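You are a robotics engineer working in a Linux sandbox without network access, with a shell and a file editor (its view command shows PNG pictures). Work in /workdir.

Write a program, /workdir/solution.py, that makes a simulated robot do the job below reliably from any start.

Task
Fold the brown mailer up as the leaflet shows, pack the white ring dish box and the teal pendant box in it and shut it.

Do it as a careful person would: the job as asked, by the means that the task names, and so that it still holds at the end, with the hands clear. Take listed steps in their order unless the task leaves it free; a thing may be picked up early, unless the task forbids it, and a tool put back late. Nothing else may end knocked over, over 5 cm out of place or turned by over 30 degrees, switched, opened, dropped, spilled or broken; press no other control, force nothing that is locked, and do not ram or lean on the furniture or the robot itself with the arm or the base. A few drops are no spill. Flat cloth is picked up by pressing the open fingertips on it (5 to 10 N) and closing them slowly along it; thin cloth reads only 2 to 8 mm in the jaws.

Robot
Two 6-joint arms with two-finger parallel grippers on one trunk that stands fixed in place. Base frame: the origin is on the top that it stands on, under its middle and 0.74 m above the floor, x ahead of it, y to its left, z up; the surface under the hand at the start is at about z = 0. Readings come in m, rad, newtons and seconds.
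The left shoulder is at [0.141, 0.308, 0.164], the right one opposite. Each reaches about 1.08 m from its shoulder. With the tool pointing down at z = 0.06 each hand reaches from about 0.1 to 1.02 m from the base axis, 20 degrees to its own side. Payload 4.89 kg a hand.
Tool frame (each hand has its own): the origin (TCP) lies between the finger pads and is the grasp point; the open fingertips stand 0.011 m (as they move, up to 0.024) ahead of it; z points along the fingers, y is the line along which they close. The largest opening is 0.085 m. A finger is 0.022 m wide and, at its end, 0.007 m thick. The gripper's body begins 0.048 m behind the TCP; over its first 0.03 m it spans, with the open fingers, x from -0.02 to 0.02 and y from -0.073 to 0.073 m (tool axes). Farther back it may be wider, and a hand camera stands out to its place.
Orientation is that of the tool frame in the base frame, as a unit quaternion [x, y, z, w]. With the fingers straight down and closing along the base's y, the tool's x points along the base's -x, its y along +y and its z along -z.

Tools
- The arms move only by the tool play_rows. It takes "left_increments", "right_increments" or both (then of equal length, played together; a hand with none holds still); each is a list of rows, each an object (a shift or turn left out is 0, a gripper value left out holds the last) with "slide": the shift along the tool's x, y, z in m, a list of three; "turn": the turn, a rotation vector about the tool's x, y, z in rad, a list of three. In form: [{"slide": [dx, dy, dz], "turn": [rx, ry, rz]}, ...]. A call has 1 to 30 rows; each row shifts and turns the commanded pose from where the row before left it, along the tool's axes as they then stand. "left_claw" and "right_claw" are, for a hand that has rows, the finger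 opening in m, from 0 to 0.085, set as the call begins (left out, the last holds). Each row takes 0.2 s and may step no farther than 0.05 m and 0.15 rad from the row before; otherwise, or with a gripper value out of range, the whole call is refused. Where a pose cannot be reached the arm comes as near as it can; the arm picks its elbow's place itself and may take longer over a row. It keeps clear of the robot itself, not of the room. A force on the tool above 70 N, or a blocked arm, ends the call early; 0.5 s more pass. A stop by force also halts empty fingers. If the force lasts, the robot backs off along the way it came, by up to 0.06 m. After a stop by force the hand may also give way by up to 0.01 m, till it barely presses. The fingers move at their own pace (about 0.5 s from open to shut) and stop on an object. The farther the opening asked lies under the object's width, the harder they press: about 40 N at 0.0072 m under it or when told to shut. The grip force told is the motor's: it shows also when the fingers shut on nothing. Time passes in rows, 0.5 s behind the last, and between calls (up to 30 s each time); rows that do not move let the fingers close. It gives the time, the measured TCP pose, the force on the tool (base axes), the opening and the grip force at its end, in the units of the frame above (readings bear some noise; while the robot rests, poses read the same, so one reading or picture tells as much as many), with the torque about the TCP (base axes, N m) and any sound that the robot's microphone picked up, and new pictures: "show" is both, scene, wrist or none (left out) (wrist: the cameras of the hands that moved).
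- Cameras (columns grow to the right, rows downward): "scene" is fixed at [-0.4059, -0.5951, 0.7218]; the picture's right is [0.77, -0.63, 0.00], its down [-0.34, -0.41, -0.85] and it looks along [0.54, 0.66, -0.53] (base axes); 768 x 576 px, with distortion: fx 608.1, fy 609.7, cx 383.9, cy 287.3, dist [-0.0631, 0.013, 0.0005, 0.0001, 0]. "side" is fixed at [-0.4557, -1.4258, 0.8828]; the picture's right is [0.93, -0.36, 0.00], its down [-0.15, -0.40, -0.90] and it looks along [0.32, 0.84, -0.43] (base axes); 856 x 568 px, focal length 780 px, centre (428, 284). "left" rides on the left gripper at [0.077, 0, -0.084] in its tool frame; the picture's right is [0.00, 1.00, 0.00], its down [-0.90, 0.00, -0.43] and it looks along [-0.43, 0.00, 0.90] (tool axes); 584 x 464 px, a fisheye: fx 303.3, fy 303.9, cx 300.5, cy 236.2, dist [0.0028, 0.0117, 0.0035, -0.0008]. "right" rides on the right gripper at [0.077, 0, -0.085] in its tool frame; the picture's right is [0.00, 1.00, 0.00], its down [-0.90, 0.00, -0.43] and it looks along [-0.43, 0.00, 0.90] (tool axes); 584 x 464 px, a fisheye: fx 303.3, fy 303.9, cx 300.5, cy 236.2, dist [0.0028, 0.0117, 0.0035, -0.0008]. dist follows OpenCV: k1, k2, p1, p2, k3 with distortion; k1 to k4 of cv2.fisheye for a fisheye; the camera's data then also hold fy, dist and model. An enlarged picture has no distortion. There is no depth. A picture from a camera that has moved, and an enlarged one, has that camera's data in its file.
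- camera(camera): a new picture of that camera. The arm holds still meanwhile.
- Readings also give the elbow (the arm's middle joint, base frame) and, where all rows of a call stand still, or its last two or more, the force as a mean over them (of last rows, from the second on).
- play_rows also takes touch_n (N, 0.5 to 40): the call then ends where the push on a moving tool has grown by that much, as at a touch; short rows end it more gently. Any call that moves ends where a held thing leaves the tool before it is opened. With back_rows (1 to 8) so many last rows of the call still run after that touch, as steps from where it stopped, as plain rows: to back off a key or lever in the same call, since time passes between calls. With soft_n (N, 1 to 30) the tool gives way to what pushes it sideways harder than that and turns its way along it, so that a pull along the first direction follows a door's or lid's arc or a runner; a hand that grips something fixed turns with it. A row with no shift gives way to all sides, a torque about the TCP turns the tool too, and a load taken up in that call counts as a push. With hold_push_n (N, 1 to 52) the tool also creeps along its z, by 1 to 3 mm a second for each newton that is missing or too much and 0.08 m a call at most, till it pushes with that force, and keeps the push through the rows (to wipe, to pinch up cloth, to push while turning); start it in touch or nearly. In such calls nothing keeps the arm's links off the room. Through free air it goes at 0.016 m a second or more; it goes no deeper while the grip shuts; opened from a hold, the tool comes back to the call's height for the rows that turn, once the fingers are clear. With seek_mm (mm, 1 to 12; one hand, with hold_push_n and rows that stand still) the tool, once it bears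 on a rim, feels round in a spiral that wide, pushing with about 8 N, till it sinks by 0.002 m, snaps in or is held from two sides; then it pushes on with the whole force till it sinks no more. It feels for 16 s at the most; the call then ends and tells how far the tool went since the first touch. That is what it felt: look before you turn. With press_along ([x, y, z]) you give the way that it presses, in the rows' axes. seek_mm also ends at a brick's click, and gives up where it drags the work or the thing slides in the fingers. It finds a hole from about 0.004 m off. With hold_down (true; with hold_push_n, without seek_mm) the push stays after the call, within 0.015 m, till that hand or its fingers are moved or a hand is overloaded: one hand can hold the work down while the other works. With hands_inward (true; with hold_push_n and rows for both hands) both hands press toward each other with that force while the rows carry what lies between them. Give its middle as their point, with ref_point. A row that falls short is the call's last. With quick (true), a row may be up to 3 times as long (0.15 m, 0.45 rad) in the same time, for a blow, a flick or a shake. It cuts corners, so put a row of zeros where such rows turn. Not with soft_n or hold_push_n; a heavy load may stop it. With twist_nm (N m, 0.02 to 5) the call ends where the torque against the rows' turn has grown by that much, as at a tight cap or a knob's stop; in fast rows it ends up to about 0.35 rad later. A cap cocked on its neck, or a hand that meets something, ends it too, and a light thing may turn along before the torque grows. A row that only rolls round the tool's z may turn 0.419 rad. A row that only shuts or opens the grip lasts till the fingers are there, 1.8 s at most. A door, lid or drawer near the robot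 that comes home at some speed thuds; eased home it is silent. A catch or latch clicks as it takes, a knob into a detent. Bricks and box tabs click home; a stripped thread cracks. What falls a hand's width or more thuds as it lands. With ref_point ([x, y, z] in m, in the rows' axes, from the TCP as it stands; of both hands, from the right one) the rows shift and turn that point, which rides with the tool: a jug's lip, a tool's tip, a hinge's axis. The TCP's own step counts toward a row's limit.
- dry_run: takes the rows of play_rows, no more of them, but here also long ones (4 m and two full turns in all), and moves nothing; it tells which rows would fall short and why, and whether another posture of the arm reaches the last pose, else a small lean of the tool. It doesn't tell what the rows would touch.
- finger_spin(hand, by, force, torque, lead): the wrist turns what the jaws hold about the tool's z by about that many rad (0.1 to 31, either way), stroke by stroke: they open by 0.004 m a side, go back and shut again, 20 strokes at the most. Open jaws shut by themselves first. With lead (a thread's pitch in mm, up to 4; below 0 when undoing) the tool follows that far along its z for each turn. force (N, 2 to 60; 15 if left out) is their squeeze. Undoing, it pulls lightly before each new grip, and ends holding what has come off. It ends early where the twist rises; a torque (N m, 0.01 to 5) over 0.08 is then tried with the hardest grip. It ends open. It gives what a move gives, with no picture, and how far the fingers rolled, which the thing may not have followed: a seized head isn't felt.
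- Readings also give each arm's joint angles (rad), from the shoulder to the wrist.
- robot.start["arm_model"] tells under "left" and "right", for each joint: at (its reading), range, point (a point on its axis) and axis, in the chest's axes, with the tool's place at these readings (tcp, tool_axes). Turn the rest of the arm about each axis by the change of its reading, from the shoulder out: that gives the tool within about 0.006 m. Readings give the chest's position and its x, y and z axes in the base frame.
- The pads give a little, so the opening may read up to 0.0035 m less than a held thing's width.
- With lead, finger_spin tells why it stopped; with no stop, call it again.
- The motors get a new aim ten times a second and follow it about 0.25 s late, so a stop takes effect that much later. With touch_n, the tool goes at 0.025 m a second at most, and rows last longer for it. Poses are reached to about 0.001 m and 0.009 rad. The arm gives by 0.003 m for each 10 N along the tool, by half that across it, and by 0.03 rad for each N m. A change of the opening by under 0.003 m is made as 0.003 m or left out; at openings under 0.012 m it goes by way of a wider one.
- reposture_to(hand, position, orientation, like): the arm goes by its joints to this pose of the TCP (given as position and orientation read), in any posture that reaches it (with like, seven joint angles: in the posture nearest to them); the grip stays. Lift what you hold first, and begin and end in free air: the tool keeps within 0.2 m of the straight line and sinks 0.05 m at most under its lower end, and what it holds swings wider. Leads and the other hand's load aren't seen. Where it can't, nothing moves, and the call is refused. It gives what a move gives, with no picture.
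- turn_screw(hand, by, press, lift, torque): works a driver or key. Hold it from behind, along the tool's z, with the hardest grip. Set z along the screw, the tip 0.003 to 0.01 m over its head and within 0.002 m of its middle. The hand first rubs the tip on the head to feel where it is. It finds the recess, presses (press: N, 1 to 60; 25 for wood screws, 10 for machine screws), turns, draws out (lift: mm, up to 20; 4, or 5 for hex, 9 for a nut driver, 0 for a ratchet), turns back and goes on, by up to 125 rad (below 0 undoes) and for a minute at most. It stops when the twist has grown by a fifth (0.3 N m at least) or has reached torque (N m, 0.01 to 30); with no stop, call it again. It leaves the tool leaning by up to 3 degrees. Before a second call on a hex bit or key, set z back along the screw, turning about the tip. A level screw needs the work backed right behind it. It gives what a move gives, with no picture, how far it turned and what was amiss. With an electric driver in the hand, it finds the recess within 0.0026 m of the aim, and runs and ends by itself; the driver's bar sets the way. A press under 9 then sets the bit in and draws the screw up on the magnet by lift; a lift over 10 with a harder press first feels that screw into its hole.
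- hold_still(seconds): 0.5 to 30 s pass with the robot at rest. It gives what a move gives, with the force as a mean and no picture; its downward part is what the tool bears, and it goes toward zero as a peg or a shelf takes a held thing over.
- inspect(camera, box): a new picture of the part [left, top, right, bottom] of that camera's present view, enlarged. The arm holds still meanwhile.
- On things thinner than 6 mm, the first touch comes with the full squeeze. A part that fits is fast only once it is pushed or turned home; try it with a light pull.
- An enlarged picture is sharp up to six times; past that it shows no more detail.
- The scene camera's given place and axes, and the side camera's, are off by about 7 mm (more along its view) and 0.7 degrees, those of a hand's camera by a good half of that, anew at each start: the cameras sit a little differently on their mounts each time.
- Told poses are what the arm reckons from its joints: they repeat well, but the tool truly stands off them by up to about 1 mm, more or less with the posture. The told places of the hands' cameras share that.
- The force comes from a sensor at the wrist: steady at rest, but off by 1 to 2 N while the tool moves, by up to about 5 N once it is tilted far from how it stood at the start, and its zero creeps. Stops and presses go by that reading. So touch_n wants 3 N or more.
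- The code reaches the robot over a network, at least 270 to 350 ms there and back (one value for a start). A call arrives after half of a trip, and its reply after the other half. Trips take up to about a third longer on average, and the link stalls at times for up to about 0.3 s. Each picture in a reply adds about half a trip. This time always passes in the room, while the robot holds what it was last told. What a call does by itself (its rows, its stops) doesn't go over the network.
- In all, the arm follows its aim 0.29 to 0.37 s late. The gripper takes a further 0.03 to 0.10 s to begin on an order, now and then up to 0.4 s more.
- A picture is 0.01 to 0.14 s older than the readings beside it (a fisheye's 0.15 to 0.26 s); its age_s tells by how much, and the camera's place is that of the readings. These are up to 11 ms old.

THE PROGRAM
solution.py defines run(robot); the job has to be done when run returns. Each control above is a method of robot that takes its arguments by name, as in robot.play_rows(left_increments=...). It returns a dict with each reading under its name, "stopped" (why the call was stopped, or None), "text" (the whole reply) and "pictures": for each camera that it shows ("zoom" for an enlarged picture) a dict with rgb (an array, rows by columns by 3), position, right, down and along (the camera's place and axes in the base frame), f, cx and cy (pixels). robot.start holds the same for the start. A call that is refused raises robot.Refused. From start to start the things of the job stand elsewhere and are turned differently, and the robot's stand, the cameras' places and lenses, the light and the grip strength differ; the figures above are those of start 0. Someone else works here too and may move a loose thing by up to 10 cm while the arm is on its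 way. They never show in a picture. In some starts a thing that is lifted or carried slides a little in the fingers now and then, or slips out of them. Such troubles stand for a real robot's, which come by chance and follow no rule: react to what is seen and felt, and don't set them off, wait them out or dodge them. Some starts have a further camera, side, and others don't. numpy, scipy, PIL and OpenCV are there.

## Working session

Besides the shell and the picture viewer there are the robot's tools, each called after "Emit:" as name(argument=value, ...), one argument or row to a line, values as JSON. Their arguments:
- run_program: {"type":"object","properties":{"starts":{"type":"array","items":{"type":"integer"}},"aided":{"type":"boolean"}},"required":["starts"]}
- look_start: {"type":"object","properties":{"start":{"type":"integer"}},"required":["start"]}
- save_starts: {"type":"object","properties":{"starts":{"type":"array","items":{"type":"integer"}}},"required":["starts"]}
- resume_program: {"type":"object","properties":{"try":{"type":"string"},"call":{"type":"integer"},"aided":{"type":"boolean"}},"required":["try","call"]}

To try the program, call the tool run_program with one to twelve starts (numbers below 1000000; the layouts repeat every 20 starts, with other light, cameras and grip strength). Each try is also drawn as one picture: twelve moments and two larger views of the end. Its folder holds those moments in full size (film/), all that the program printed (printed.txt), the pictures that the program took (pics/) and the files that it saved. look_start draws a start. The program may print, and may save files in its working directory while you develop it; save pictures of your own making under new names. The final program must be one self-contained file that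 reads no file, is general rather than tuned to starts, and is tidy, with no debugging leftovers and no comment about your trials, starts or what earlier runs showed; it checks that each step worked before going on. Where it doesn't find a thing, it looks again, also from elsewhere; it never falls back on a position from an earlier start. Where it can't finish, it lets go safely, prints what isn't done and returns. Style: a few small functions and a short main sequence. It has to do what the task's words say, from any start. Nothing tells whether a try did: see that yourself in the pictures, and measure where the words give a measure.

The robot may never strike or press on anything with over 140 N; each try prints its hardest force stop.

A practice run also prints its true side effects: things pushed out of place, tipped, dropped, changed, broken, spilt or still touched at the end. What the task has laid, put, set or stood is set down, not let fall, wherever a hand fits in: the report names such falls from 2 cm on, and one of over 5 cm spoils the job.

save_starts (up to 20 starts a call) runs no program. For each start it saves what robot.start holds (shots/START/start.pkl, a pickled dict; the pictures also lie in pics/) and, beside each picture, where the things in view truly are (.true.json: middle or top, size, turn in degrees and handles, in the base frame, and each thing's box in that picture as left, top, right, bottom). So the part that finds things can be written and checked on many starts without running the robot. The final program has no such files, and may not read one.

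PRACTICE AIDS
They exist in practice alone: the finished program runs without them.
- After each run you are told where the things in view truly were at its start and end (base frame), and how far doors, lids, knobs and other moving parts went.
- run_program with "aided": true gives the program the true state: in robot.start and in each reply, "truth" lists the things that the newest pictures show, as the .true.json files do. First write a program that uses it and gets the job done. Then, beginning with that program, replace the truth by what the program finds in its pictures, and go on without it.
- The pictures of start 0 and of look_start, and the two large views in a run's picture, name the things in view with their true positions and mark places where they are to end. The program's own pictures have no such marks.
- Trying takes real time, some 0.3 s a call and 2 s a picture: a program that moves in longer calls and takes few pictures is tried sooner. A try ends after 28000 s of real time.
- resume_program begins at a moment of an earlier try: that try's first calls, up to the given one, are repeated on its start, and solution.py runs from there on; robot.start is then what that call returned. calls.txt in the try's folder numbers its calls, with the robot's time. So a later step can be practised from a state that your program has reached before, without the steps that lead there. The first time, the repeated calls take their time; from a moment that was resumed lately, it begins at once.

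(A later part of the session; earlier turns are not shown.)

```bash
cd /workdir && grep -E "^#17[3-9]" runs/044_start27/notes.txt | cut -c1-150; grep -h -B1 -A1 "left the tool" runs/044_start{25,30}/notes.txt | cut -c1-130 | head -30; grep -v "^#.* cam" runs/044_start39/notes.txt | sed -n '/STAGE fold_walls/,$p' | cut -c1-150
```

```text
#173 fold_ear:1041 t=468.7 L[0,-1,0]w0.0 r[2,2,12]w9.6 M=(0.206,-0.115,0.002,-90.0,0) lbe=88.7
#174 fold_ear:1042 t=470.4 L[0,0,0]w0.0 r[2,2,12]w9.6 
#176 fold_ear:1038 t=473.8 L[0,0,1]w0.0 r[2,2,10]w9.6  left hand out of reach, approached as far as the arm can:row 8 (row 8: the arm would meet the r
#177 let_go:1255 t=476.5 L[0,0,1]w30.0 r[0,2,14]w9.6 
#178 let_go:1255 t=479.4 l[0,0,0]w30.0 R[-1,0,-1]w39.2 M=(0.205,-0.116,0.002,-90.0,0)
#145 roll_side:1092 t=404.2 L[0,0,3]w40.0 r[-3,-2,38]w0.0 liw=42.1 low=90.0 lwt=96.2
#146 roll_side:1094 t=406.0 L[1,-1,2]w31.2 r[0,-1,4]w0.0 liw=51.7 stopped:stopped in row 1 (left hand): the held thing left the to
#147 roll_side:1094 t=407.2 L[0,-2,0]w31.2 R[1,-1,36]w0.0 
--
#181 roll_side:1092 t=494.1 l[3,-2,11]w9.6 R[0,1,1]w40.0 M=(0.205,0.117,0.002,-90.0,0) riw=38.9 row=90.2 rwt=99.2
#182 roll_side:1094 t=495.8 l[-1,-1,4]w9.6 R[0,1,1]w31.2 M=(0.204,0.118,0.002,-90.0,0) riw=50.2 stopped:stopped in row 1 (right ha
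#183 roll_side:1094 t=497.0 L[-1,1,15]w9.6 R[0,1,1]w31.2 M=(0.204,0.117,0.002,-90.0,0)
#184 roll_side:1094 t=498.9 l[1,-1,2]w9.6 R[0,1,0]w22.0 rbe=89.4 riw=62.7 stopped:stopped in row 1 (right hand): the held thing le
#185 roll_side:1094 t=500.1 L[-3,2,17]w9.6 R[0,0,0]w22.0 
--
   OVERRIDDEN
#263 let_go:1255 t=677.3 L[0,0,0]w85.2 r[1,0,-1]w0.0  stopped:stopped in row 5 (left hand): the held thing left the tool; the comm
#264 let_go:1255 t=678.9 L[0,0,0]w85.2 R[1,0,-1]w0.0 
--
#258 let_go:1255 t=674.6 L[1,0,-1]w30.1 r[0,-1,22]w88.0 
#259 let_go:1255 t=676.3 l[0,0,0]w30.1 R[-1,0,0]w84.8  stopped:stopped in row 5 (right hand): the held thing left the tool; the co
#260 let_go:1255 t=677.9 L[0,0,-1]w30.1 R[0,-1,1]w84.8 
== STAGE fold_walls 100
#101 fold_back_wall:997 t=255.0 l[1,-1,36]w85.6 R[0,0,0]w0.0 
#102 fold_back_wall:998 t=259.9 l[1,-1,36]w85.6 R[3,2,11]w0.0 B=141.3 M=(0.203,-0.119,0.002,-90.0,0) lbe=-11.3 rbe=-6.7
#103 fold_back_wall:999 t=280.9 l[1,-2,36]w85.6 r[2,0,7]w0.0 B=143.8 lbe=-17.2 rbe=-17.2
#104 fold_back_wall:1000 t=283.0 l[0,-2,37]w85.6 R[0,0,-1]w0.0 B=85.0 lbe=-6.5 rbe=-5.9
#105 fold_back_wall:1001 t=285.1 l[0,-1,37]w85.6 R[0,0,0]w0.0 
   LOOK fold_back_wall:1001 True [-0.1 -1.2  0.1] B:85/85 L:1/1 T:14/14 rbe:0/-6 lfe:0/-7 lbe:0/-6
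#107 fold_front_wall:1011 t=289.0 l[0,-2,37]w86.0 R[1,0,0]w0.0 
#108 fold_front_wall:1012 t=293.1 l[1,-1,37]w86.0 R[-7,0,8]w0.0 F=140.3 lfe=-9.4 rfe=-4.9
#109 fold_front_wall:1013 t=313.9 l[1,-2,36]w86.0 r[-2,0,5]w0.0 M=(0.204,-0.119,0.002,-90.0,0) lfe=-14.6 rfe=-11.7
#110 fold_front_wall:1014 t=316.0 l[1,-1,36]w86.0 R[1,0,0]w0.0 F=84.7 lfe=-10.9 rfe=-0.7
#111 fold_front_wall:1015 t=318.7 l[0,-1,37]w86.0 R[0,0,0]w0.0 
   LOOK fold_front_wall:1015 True [ 1.  -0.8  0.3] F:85/85 rbe:0/-6 lfe:0/-11 lbe:0/-6
== STAGE fold_sides 112
#113 fold_sides:1127 t=322.1 l[0,-1,36]w86.0 R[0,0,0]w0.0 
#114 fold_sides:1128 t=323.8 l[1,-1,36]w86.0 R[-7,-6,37]w0.0 
#115 fold_sides:1129 t=325.3 L[1,1,2]w85.1 r[-6,-6,37]w0.0 
#116 fold_sides:1130 t=328.6 L[0,0,0]w0.0 r[-6,-5,37]w0.0 
   LOOK fold_sides:1130 True [0.7 2.8 0.4] rbe:0/-6 lfe:0/-11
#118 fold_ear:1038 t=331.4 L[1,0,3]w0.0 r[-6,-5,36]w0.0 
#119 fold_ear:1039 t=335.5 L[0,3,1]w0.0 r[-5,-5,36]w0.0 B=75.7 lbe=152.1
#120 fold_ear:1040 t=340.3 l[1,2,2]w0.0 r[-5,-5,36]w0.0 
#121 fold_ear:1041 t=343.0 L[1,1,1]w0.0 r[-4,-4,36]w0.0 M=(0.204,-0.119,0.002,-89.0,0) lbe=88.2
#122 fold_ear:1042 t=344.8 L[0,0,0]w0.0 r[-4,-4,36]w0.0 
   LOOK fold_ear:1042 True [ 0.5  2.5 -0.6] B:76/75 rbe:0/-6 lfe:0/-11 lbe:88/88
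#124 fold_ear:1038 t=348.0 L[1,0,2]w0.0 r[-4,-4,36]w0.0 
#125 fold_ear:1039 t=352.3 L[2,1,2]w0.0 r[-4,-4,36]w0.0 F=79.3 M=(0.204,-0.118,0.002,-89.0,0) lfe=151.8
#126 fold_ear:1040 t=357.1 l[2,1,2]w0.0 r[-3,-4,36]w0.0 
#127 fold_ear:1041 t=359.6 L[1,1,2]w0.0 r[-2,-4,35]w0.0 lfe=88.0
#128 fold_ear:1042 t=361.6 L[0,0,0]w0.0 r[-3,-3,35]w0.0 
   LOOK fold_ear:1042 True [ 1.3  1.5 -0.5] F:78/79 rbe:0/-6 lfe:88/88
#130 square_wall:1052 t=364.9 L[0,0,2]w0.0 r[-3,-2,35]w0.0 M=(0.205,-0.118,0.002,-89.0,0)
#131 square_wall:1053 t=367.6 L[1,1,1]w0.0 r[-1,-3,34]w0.0 F=84.9 M=(0.205,-0.118,0.002,-90.0,0)
#132 square_wall:1054 t=369.7 L[0,1,0]w0.0 r[-2,-2,34]w0.0 
   LOOK square_wall:1054 True [ 1.1  2.1 -0.1] F:84/85 rbe:0/-6
#134 square_wall:1052 t=372.1 L[0,0,1]w0.0 r[-2,-2,34]w0.0 
#135 square_wall:1053 t=376.0 L[0,0,1]w0.0 r[-1,-2,34]w0.0 B=85.3
#136 square_wall:1054 t=377.5 L[0,0,0]w0.0 r[-1,-2,34]w0.0 M=(0.206,-0.118,0.002,-90.0,0)
   LOOK square_wall:1054 True [0.4 2.  0.1] B:87/85 rbe:0/-6
#138 raise_side:1066 t=380.5 L[0,0,0]w49.9 r[-2,-2,35]w0.0 
#139 raise_side:1067 t=382.6 L[0,4,5]w50.4 r[-1,-2,34]w0.0 
#140 raise_side:1069 t=389.5 L[0,2,2]w49.9 r[-1,-2,35]w0.0 liw=13.7 lwt=37.0
#141 raise_side:1070 t=391.6 L[0,1,0]w49.9 r[-1,-2,34]w0.0 liw=4.0 lwt=17.2
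#142 raise_side:1071 t=393.1 L[0,1,0]w0.0 r[-1,-2,34]w0.0 
   LOOK raise_side:1071 True [0.9 1.6 0.2] rbe:0/-6
#144 roll_side:1091 t=396.1 L[1,1,1]w40.0 r[-1,-2,35]w0.0 low=33.7
#145 roll_side:1092 t=401.3 L[0,0,2]w40.0 r[-1,-2,34]w0.0 liw=42.7 low=90.2 lwt=95.7
#146 roll_side:1094 t=403.0 L[-1,-1,1]w31.2 r[-1,-2,34]w0.0 liw=52.7
#147 roll_side:1094 t=404.7 L[0,-3,-1]w21.1 r[-1,-2,34]w0.0 liw=64.6
#148 roll_side:1095 t=406.2 L[0,-4,-7]w9.2 r[0,-1,34]w0.0 liw=109.2 lwt=70.9
#149 roll_side:1096 t=408.1 L[-5,6,37]w9.7 r[0,-1,34]w0.0 M=(0.206,-0.118,0.001,-90.0,0) liw=98.3 lwt=82.1 heard:click, click
#150 roll_side:1098 t=409.2 L[-1,3,0]w9.7 r[-1,-1,34]w0.0 F=87.2 M=(0.206,-0.118,0.002,-90.0,0)
#151 roll_side:1099 t=410.9 L[0,0,0]w30.4 r[-1,-2,34]w0.0 B=87.6 liw=96.0
#152 roll_side:1100 t=414.2 L[0,0,0]w0.0 r[0,-2,34]w0.0 liw=90.8 lwt=88.5
#153 roll_side:1101 t=416.2 L[0,0,0]w0.0 r[0,-1,34]w0.0 
   LOOK roll_side:1101 True [0.3 1.6 0.4] rbe:0/-6 liw:90/91
#155 fold_sides:1133 t=419.2 L[0,0,0]w34.8 r[-1,-1,34]w0.0 
#156 fold_sides:1134 t=420.8 L[-4,-3,1]w9.7 r[-1,-1,34]w0.0 M=(0.206,-0.117,0.002,-90.0,0)
#157 fold_sides:1135 t=422.7 l[0,0,1]w9.7 R[1,0,0]w0.0 M=(0.207,-0.116,0.002,-90.0,0) T=12.3
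#158 tow:1117 t=426.2 L[-1,-3,15]w9.7 r[1,0,0]w0.0 M=(0.206,0.116,0.002,-90.0,0)
#159 tow:1119 t=428.4 l[-3,-1,18]w9.7 R[0,0,0]w0.0 M=(0.206,0.117,0.002,-90.0,0)
   LOOK tow:1119 True [ 1.2 -0.1 -0. ]
#161 fold_ear:1038 t=431.1 l[1,-2,13]w9.7 R[0,-1,0]w0.0 
#162 fold_ear:1039 t=435.3 l[-2,0,17]w9.7 R[0,-2,0]w0.0 rbe=159.2
#163 fold_ear:1040 t=440.1 l[0,-1,14]w9.7 r[0,-2,0]w0.0 M=(0.207,0.118,0.002,-90.0,0)
#164 fold_ear:1041 t=442.8 l[1,-2,14]w9.7 R[0,-1,0]w0.0 M=(0.206,0.117,0.002,-90.0,0) rbe=92.0
#165 fold_ear:1042 t=444.5 l[2,-2,11]w9.7 R[0,0,0]w0.0 
   LOOK fold_ear:1042 True [0.4 0.7 0. ] B:89/88 rbe:94/92
#167 fold_ear:1038 t=447.9 l[3,-2,11]w9.7 R[0,-1,0]w0.0 
#168 fold_ear:1039 t=452.2 l[-2,-1,15]w9.7 R[1,-1,0]w0.0 M=(0.205,0.117,0.002,-90.0,0) rfe=154.5
#169 fold_ear:1040 t=457.0 l[2,-2,10]w9.7 r[1,-2,0]w0.0 
#170 fold_ear:1041 t=459.7 l[-1,0,14]w9.7 R[0,-1,0]w0.0 M=(0.205,0.118,0.002,-90.0,0) rfe=89.5
#171 fold_ear:1042 t=461.6 l[-2,0,14]w9.7 R[0,0,0]w0.0 
   LOOK fold_ear:1042 True [ 1.1 -0.1 -0. ] F:88/88 rfe:90/90
#173 raise_side:1066 t=464.8 l[1,-2,11]w9.7 R[0,0,0]w49.9 
#174 raise_side:1067 t=466.9 l[-2,0,14]w9.7 R[1,-8,8]w51.3 
#175 raise_side:1069 t=473.9 l[-3,3,15]w9.7 R[0,-2,1]w49.9 M=(0.205,0.119,0.002,-90.0,0) riw=12.1 rwt=33.1
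#176 raise_side:1070 t=476.0 l[1,1,10]w9.7 R[0,0,0]w49.9 M=(0.205,0.118,0.002,-90.0,0) riw=3.4 rwt=16.0
#177 raise_side:1071 t=477.5 l[2,0,11]w9.7 R[0,0,1]w0.0 
   LOOK raise_side:1071 True [ 0.7  0.4 -0.1]
#179 roll_side:1091 t=480.4 l[-2,-1,12]w9.7 R[0,-1,0]w40.0 row=35.2
#180 roll_side:1092 t=485.6 l[2,-1,9]w9.7 R[0,1,2]w40.0 riw=39.2 row=90.3 rwt=99.3
#181 roll_side:1094 t=487.3 l[1,0,1]w9.7 R[1,1,2]w30.8 riw=50.8 stopped:stopped in row 1 (right hand): the held thing left the tool; the commanded pos
#182 roll_side:1094 t=488.4 L[0,1,7]w9.7 R[0,1,2]w32.3 M=(0.205,0.117,0.002,-90.0,0)
#183 roll_side:1094 t=489.6 l[-1,1,7]w9.7 R[0,0,1]w22.9 rbe=89.5 riw=61.6
#184 roll_side:1095 t=490.9 l[-1,1,6]w9.7 R[0,-2,-1]w9.2 M=(0.205,0.117,0.003,-90.0,1) riw=110.6 rwt=69.5
#185 roll_side:1096 t=492.9 l[-1,2,7]w9.7 R[-5,-9,40]w9.7 M=(0.205,0.117,0.002,-90.0,0) riw=99.2 rwt=81.2 heard:click, click
#186 roll_side:1098 t=494.1 l[-1,2,7]w9.7 R[1,-1,1]w9.7 
#187 roll_side:1099 t=495.8 l[0,0,8]w9.7 R[0,0,0]w30.4 M=(0.206,0.117,0.002,-90.0,0)
#188 roll_side:1100 t=499.1 l[0,-1,6]w9.7 R[1,0,0]w0.0 M=(0.205,0.117,0.002,-90.0,0) riw=86.4 rwt=92.9
#189 roll_side:1101 t=501.0 l[0,0,6]w9.7 R[0,0,0]w0.0 L=-1.5 M=(0.206,0.116,0.002,-90.0,0)
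   LOOK roll_side:1101 True [ 0.   0.6 -0. ] rwt:90/93 riw:90/86
#191 fold_sides:1138 t=503.6 l[1,-1,4]w9.7 R[1,0,0]w0.0 M=(0.205,0.117,0.002,-90.0,0)
#192 tow:1117 t=505.9 L[-2,3,9]w9.7 r[0,0,0]w0.0 M=(0.215,-0.001,0.002,-90.0,0)
#193 tow:1119 t=507.0 l[0,1,6]w9.7 R[0,0,0]w0.0 F=89.3
   LOOK tow:1119 True [ 1.2  0.4 -0. ]
== STAGE fold_wings 194
#195 fold_wing:1152 t=509.4 l[-1,2,6]w9.7 R[-1,-1,0]w0.0 
#196 fold_wing:1153 t=514.1 l[0,1,5]w9.7 R[-3,-2,1]w0.0 L=-6.4 M=(0.217,-0.001,0.003,-89.0,1) rlw=172.0
#197 fold_wing:1154 t=520.0 l[1,1,5]w9.7 r[-1,-2,1]w0.0 M=(0.217,-0.001,0.002,-89.0,1)
#198 fold_wing:1155 t=522.4 l[0,0,5]w9.7 R[-1,-1,0]w0.0 L=-1.5 M=(0.216,-0.001,0.002,-90.0,0) rlw=101.6
#199 fold_wing:1156 t=524.2 l[0,1,6]w9.7 R[0,0,0]w0.0 
   LOOK fold_wing:1156 True [ 0.6 -0.5  0.2] L:-2/-2 rlw:104/102
#201 hold_top:1164 t=528.8 l[-1,0,6]w9.7 R[0,-1,0]w85.1 
#202 hold_top:1165 t=530.7 l[0,0,4]w9.7 R[-7,-4,34]w86.0 
#203 hold_top:1168 t=533.5 L[1,0,0]w30.4 r[-5,-5,34]w86.0 
#204 fold_wings:1175 t=535.2 L[0,0,0]w0.0 r[-5,-4,34]w86.0 
   LOOK fold_wings:1175 True [ 0.9  1.5 -0.1]
#206 fold_wing:1152 t=537.6 L[1,1,2]w0.0 r[-5,-3,34]w86.0 
#207 fold_wing:1153 t=542.4 L[-2,2,1]w0.0 r[-3,-4,33]w86.5 L=-6.1 llw=172.0
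#208 fold_wing:1154 t=548.3 l[-1,2,1]w0.0 r[-3,-4,32]w86.5 M=(0.217,-0.001,0.002,-90.0,0)
#209 fold_wing:1155 t=550.5 L[1,0,2]w0.0 r[-3,-3,32]w86.5 L=-1.4 llw=100.9
#210 fold_wing:1156 t=552.3 L[0,1,0]w0.0 r[-3,-3,32]w86.5 
   LOOK fold_wing:1156 True [ 0.7  2.  -0.6] L:-2/-1 llw:100/101
== STAGE pack_boxes 211
#212 hold_top:1164 t=557.0 L[1,1,1]w85.1 r[-2,-3,32]w86.5 
#213 hold_top:1165 t=558.8 L[-5,7,33]w86.0 r[-2,-2,31]w86.5 lfe=90.1
#214 hold_top:1168 t=561.1 l[1,1,6]w85.6 R[0,0,0]w85.1  stopped:stopped in row 5 (right hand): the held thing left the tool; the commanded pose is now
#215 hold_top:1168 t=562.4 L[0,2,35]w85.6 R[0,0,0]w85.1 
#216 pack_box:1186 t=565.7 l[0,2,36]w85.6 R[0,0,0]w0.0 
   LOOK pack_box:1186 True [ 0.8  0.4 -0.2]
#218 pick_up:742 t=570.0 l[0,2,35]w85.6 R[0,0,1]w84.7 
   FIND pick_up:743 white True [ 0.472 -0.16  89.869] (0.472, -0.159, 0.01, -90.0, 0)
#220 pick_up:748 t=573.8 l[0,2,35]w85.6 R[0,0,1]w84.7 
#221 pick_up:750 t=576.2 l[0,2,35]w85.6 R[1,0,0]w53.9 white=(0.471,-0.159,0.01,-90.0,0)
#222 pack_box:1194 t=577.3 l[0,2,35]w85.6 R[1,0,-1]w53.9 white=(0.471,-0.159,0.04,-90.0,0)
#223 pack_box:1195 t=584.1 l[0,2,33]w86.5 R[-1,0,1]w53.9 L=-7.4 M=(0.217,-0.002,0.002,-90.0,0) white=(0.217,0.0,0.05,-90.0,0)
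#224 pack_box:1198 t=585.8 l[0,4,31]w87.1 R[-3,-1,2]w53.9 M=(0.218,-0.002,0.002,-90.0,0) white=(0.217,0.0,0.026,-90.0,1)
#225 pack_box:1198 t=586.9 l[1,3,28]w88.0 R[-4,-1,4]w53.9 B=85.5 white=(0.217,-0.001,0.022,-90.0,1)
#226 pack_box:1198 t=588.0 l[1,4,29]w88.0 R[-4,-1,8]w53.9 white=(0.217,0.0,0.02,-90.0,0)
#227 pack_box:1203 t=589.4 l[1,1,26]w88.0 R[-2,0,-1]w58.7 M=(0.22,-0.003,0.002,-89.0,0) white=(0.218,-0.001,0.013,-89.0,0)
#228 pack_box:1205 t=593.3 l[3,2,22]w88.0 R[0,1,0]w59.2 B=89.2 M=(0.221,-0.003,0.002,-88.0,0)
#229 pack_box:1206 t=596.6 l[2,2,22]w88.0 R[0,0,0]w0.0 L=-1.2
   LOOK pack_box:1206 True [-0.1  0.5 -0.1] L:-1/-1
   HOLDS white True (0.218, -0.001, 0.013, -89.0, 0)
#232 pack_box:1186 t=599.1 l[2,3,22]w88.0 R[0,0,0]w0.0 
   LOOK pack_box:1186 True [ 0.2  0.4 -0.1]
#234 pick_up:742 t=603.4 l[2,2,22]w88.0 R[0,0,0]w85.1 
   FIND pick_up:743 teal True [ 0.365 -0.327  0.233] (0.364, -0.327, 0.009, -180.0, 0)
#236 pick_up:748 t=607.0 l[2,2,22]w88.0 R[0,0,1]w85.1 
#237 pick_up:750 t=608.6 l[2,2,23]w88.0 R[0,0,0]w51.9 teal=(0.365,-0.327,0.009,-180.0,0)
#238 pack_box:1194 t=609.7 l[2,2,22]w88.0 R[0,0,0]w51.9 M=(0.22,-0.003,0.002,-88.0,0) teal=(0.365,-0.327,0.039,-180.0,0)
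#239 pack_box:1195 t=616.6 l[3,2,22]w88.0 R[0,0,0]w51.9 teal=(0.159,-0.043,0.088,2.0,0)
#240 pack_box:1195 t=618.3 l[2,2,21]w88.0 R[-1,1,1]w51.9 L=-7.8 teal=(0.221,-0.003,0.049,2.0,1)
#241 pack_box:1198 t=619.5 l[2,3,22]w88.0 R[-1,0,1]w51.9 teal=(0.22,-0.003,0.044,2.0,0)
#242 pack_box:1198 t=620.6 l[2,3,22]w88.0 R[-1,1,2]w51.9 teal=(0.221,-0.003,0.041,2.0,1)
#243 pack_box:1198 t=621.7 l[2,3,21]w88.0 R[-1,0,2]w51.9 teal=(0.221,-0.003,0.037,2.0,1)
#244 pack_box:1198 t=622.8 l[2,3,22]w88.0 R[-1,1,2]w51.9 B=87.1 M=(0.221,-0.004,0.002,-88.0,0) teal=(0.221,-0.003,0.032,2.0,1)
#245 pack_box:1203 t=624.4 l[0,1,6]w86.0 R[0,0,1]w56.8 L=-4.1 M=(0.226,-0.006,0.002,-85.0,1) teal=(0.223,-0.005,0.033,3.0,1) white=(0.222,-0.003,0.014
#246 pack_box:1203 t=625.7 L[3,2,19]w85.6 R[0,0,1]w56.8 M=(0.226,-0.007,0.002,-85.0,0) teal=(0.222,-0.005,0.032,4.0,0) white=(0.222,-0.004,0.013,-86.0
#247 pack_box:1205 t=629.7 l[3,2,19]w85.1 R[1,0,0]w56.8 B=89.3
#248 pack_box:1206 t=633.0 l[3,2,18]w85.1 R[0,0,0]w0.0 L=-1.2
   LOOK pack_box:1206 True [0.5 0.8 0.7] L:-1/-1
   HOLDS teal True (0.222, -0.005, 0.032, 4.0, 0)
== STAGE shut_mailer 250
#251 tuck_lid:1228 t=636.3 l[3,2,18]w85.1 R[0,0,0]w0.0 
#252 tuck_lid:1232 t=640.2 l[3,2,18]w85.1 R[0,0,4]w0.0 L=11.2 T=86.9 teal=(0.222,-0.006,0.032,4.0,0)
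#253 tuck_lid:1232 t=644.1 l[3,2,18]w85.1 R[-1,0,2]w0.0 L=74.8 T=74.9
#254 tuck_lid:1232 t=646.5 l[3,2,18]w85.1 R[-2,0,1]w0.0 L=47.9 M=(0.227,-0.007,0.002,-84.0,0) T=107.4 teal=(0.223,-0.006,0.032,4.0,0) white=(0.223,-0.
#255 tuck_lid:1232 t=648.2 l[3,2,18]w85.1 R[-2,-1,2]w0.0 L=63.4 T=104.9
#256 tuck_lid:1234 t=650.1 l[2,1,18]w85.1 R[0,0,0]w0.0 
#257 tuck_lid:1235 t=653.4 l[3,2,17]w85.1 R[-3,-3,15]w0.0 L=91.5 T=88.1
#258 tuck_lid:1236 t=659.2 l[2,2,17]w85.1 r[-2,-3,15]w0.0 
#259 tuck_lid:1237 t=660.8 l[3,2,18]w85.1 R[0,0,0]w0.0 
#260 tuck_lid:1238 t=662.9 l[2,2,17]w85.1 R[0,0,0]w0.0 
   LOOK tuck_lid:1238 True [0.8 0.3 0.2] B:92/91 L:90/92 T:90/88
#262 let_go:1255 t=666.1 L[0,1,1]w85.1 r[0,0,0]w0.0 
#263 let_go:1255 t=667.8 l[1,1,1]w85.1 R[0,0,0]w29.9 
```

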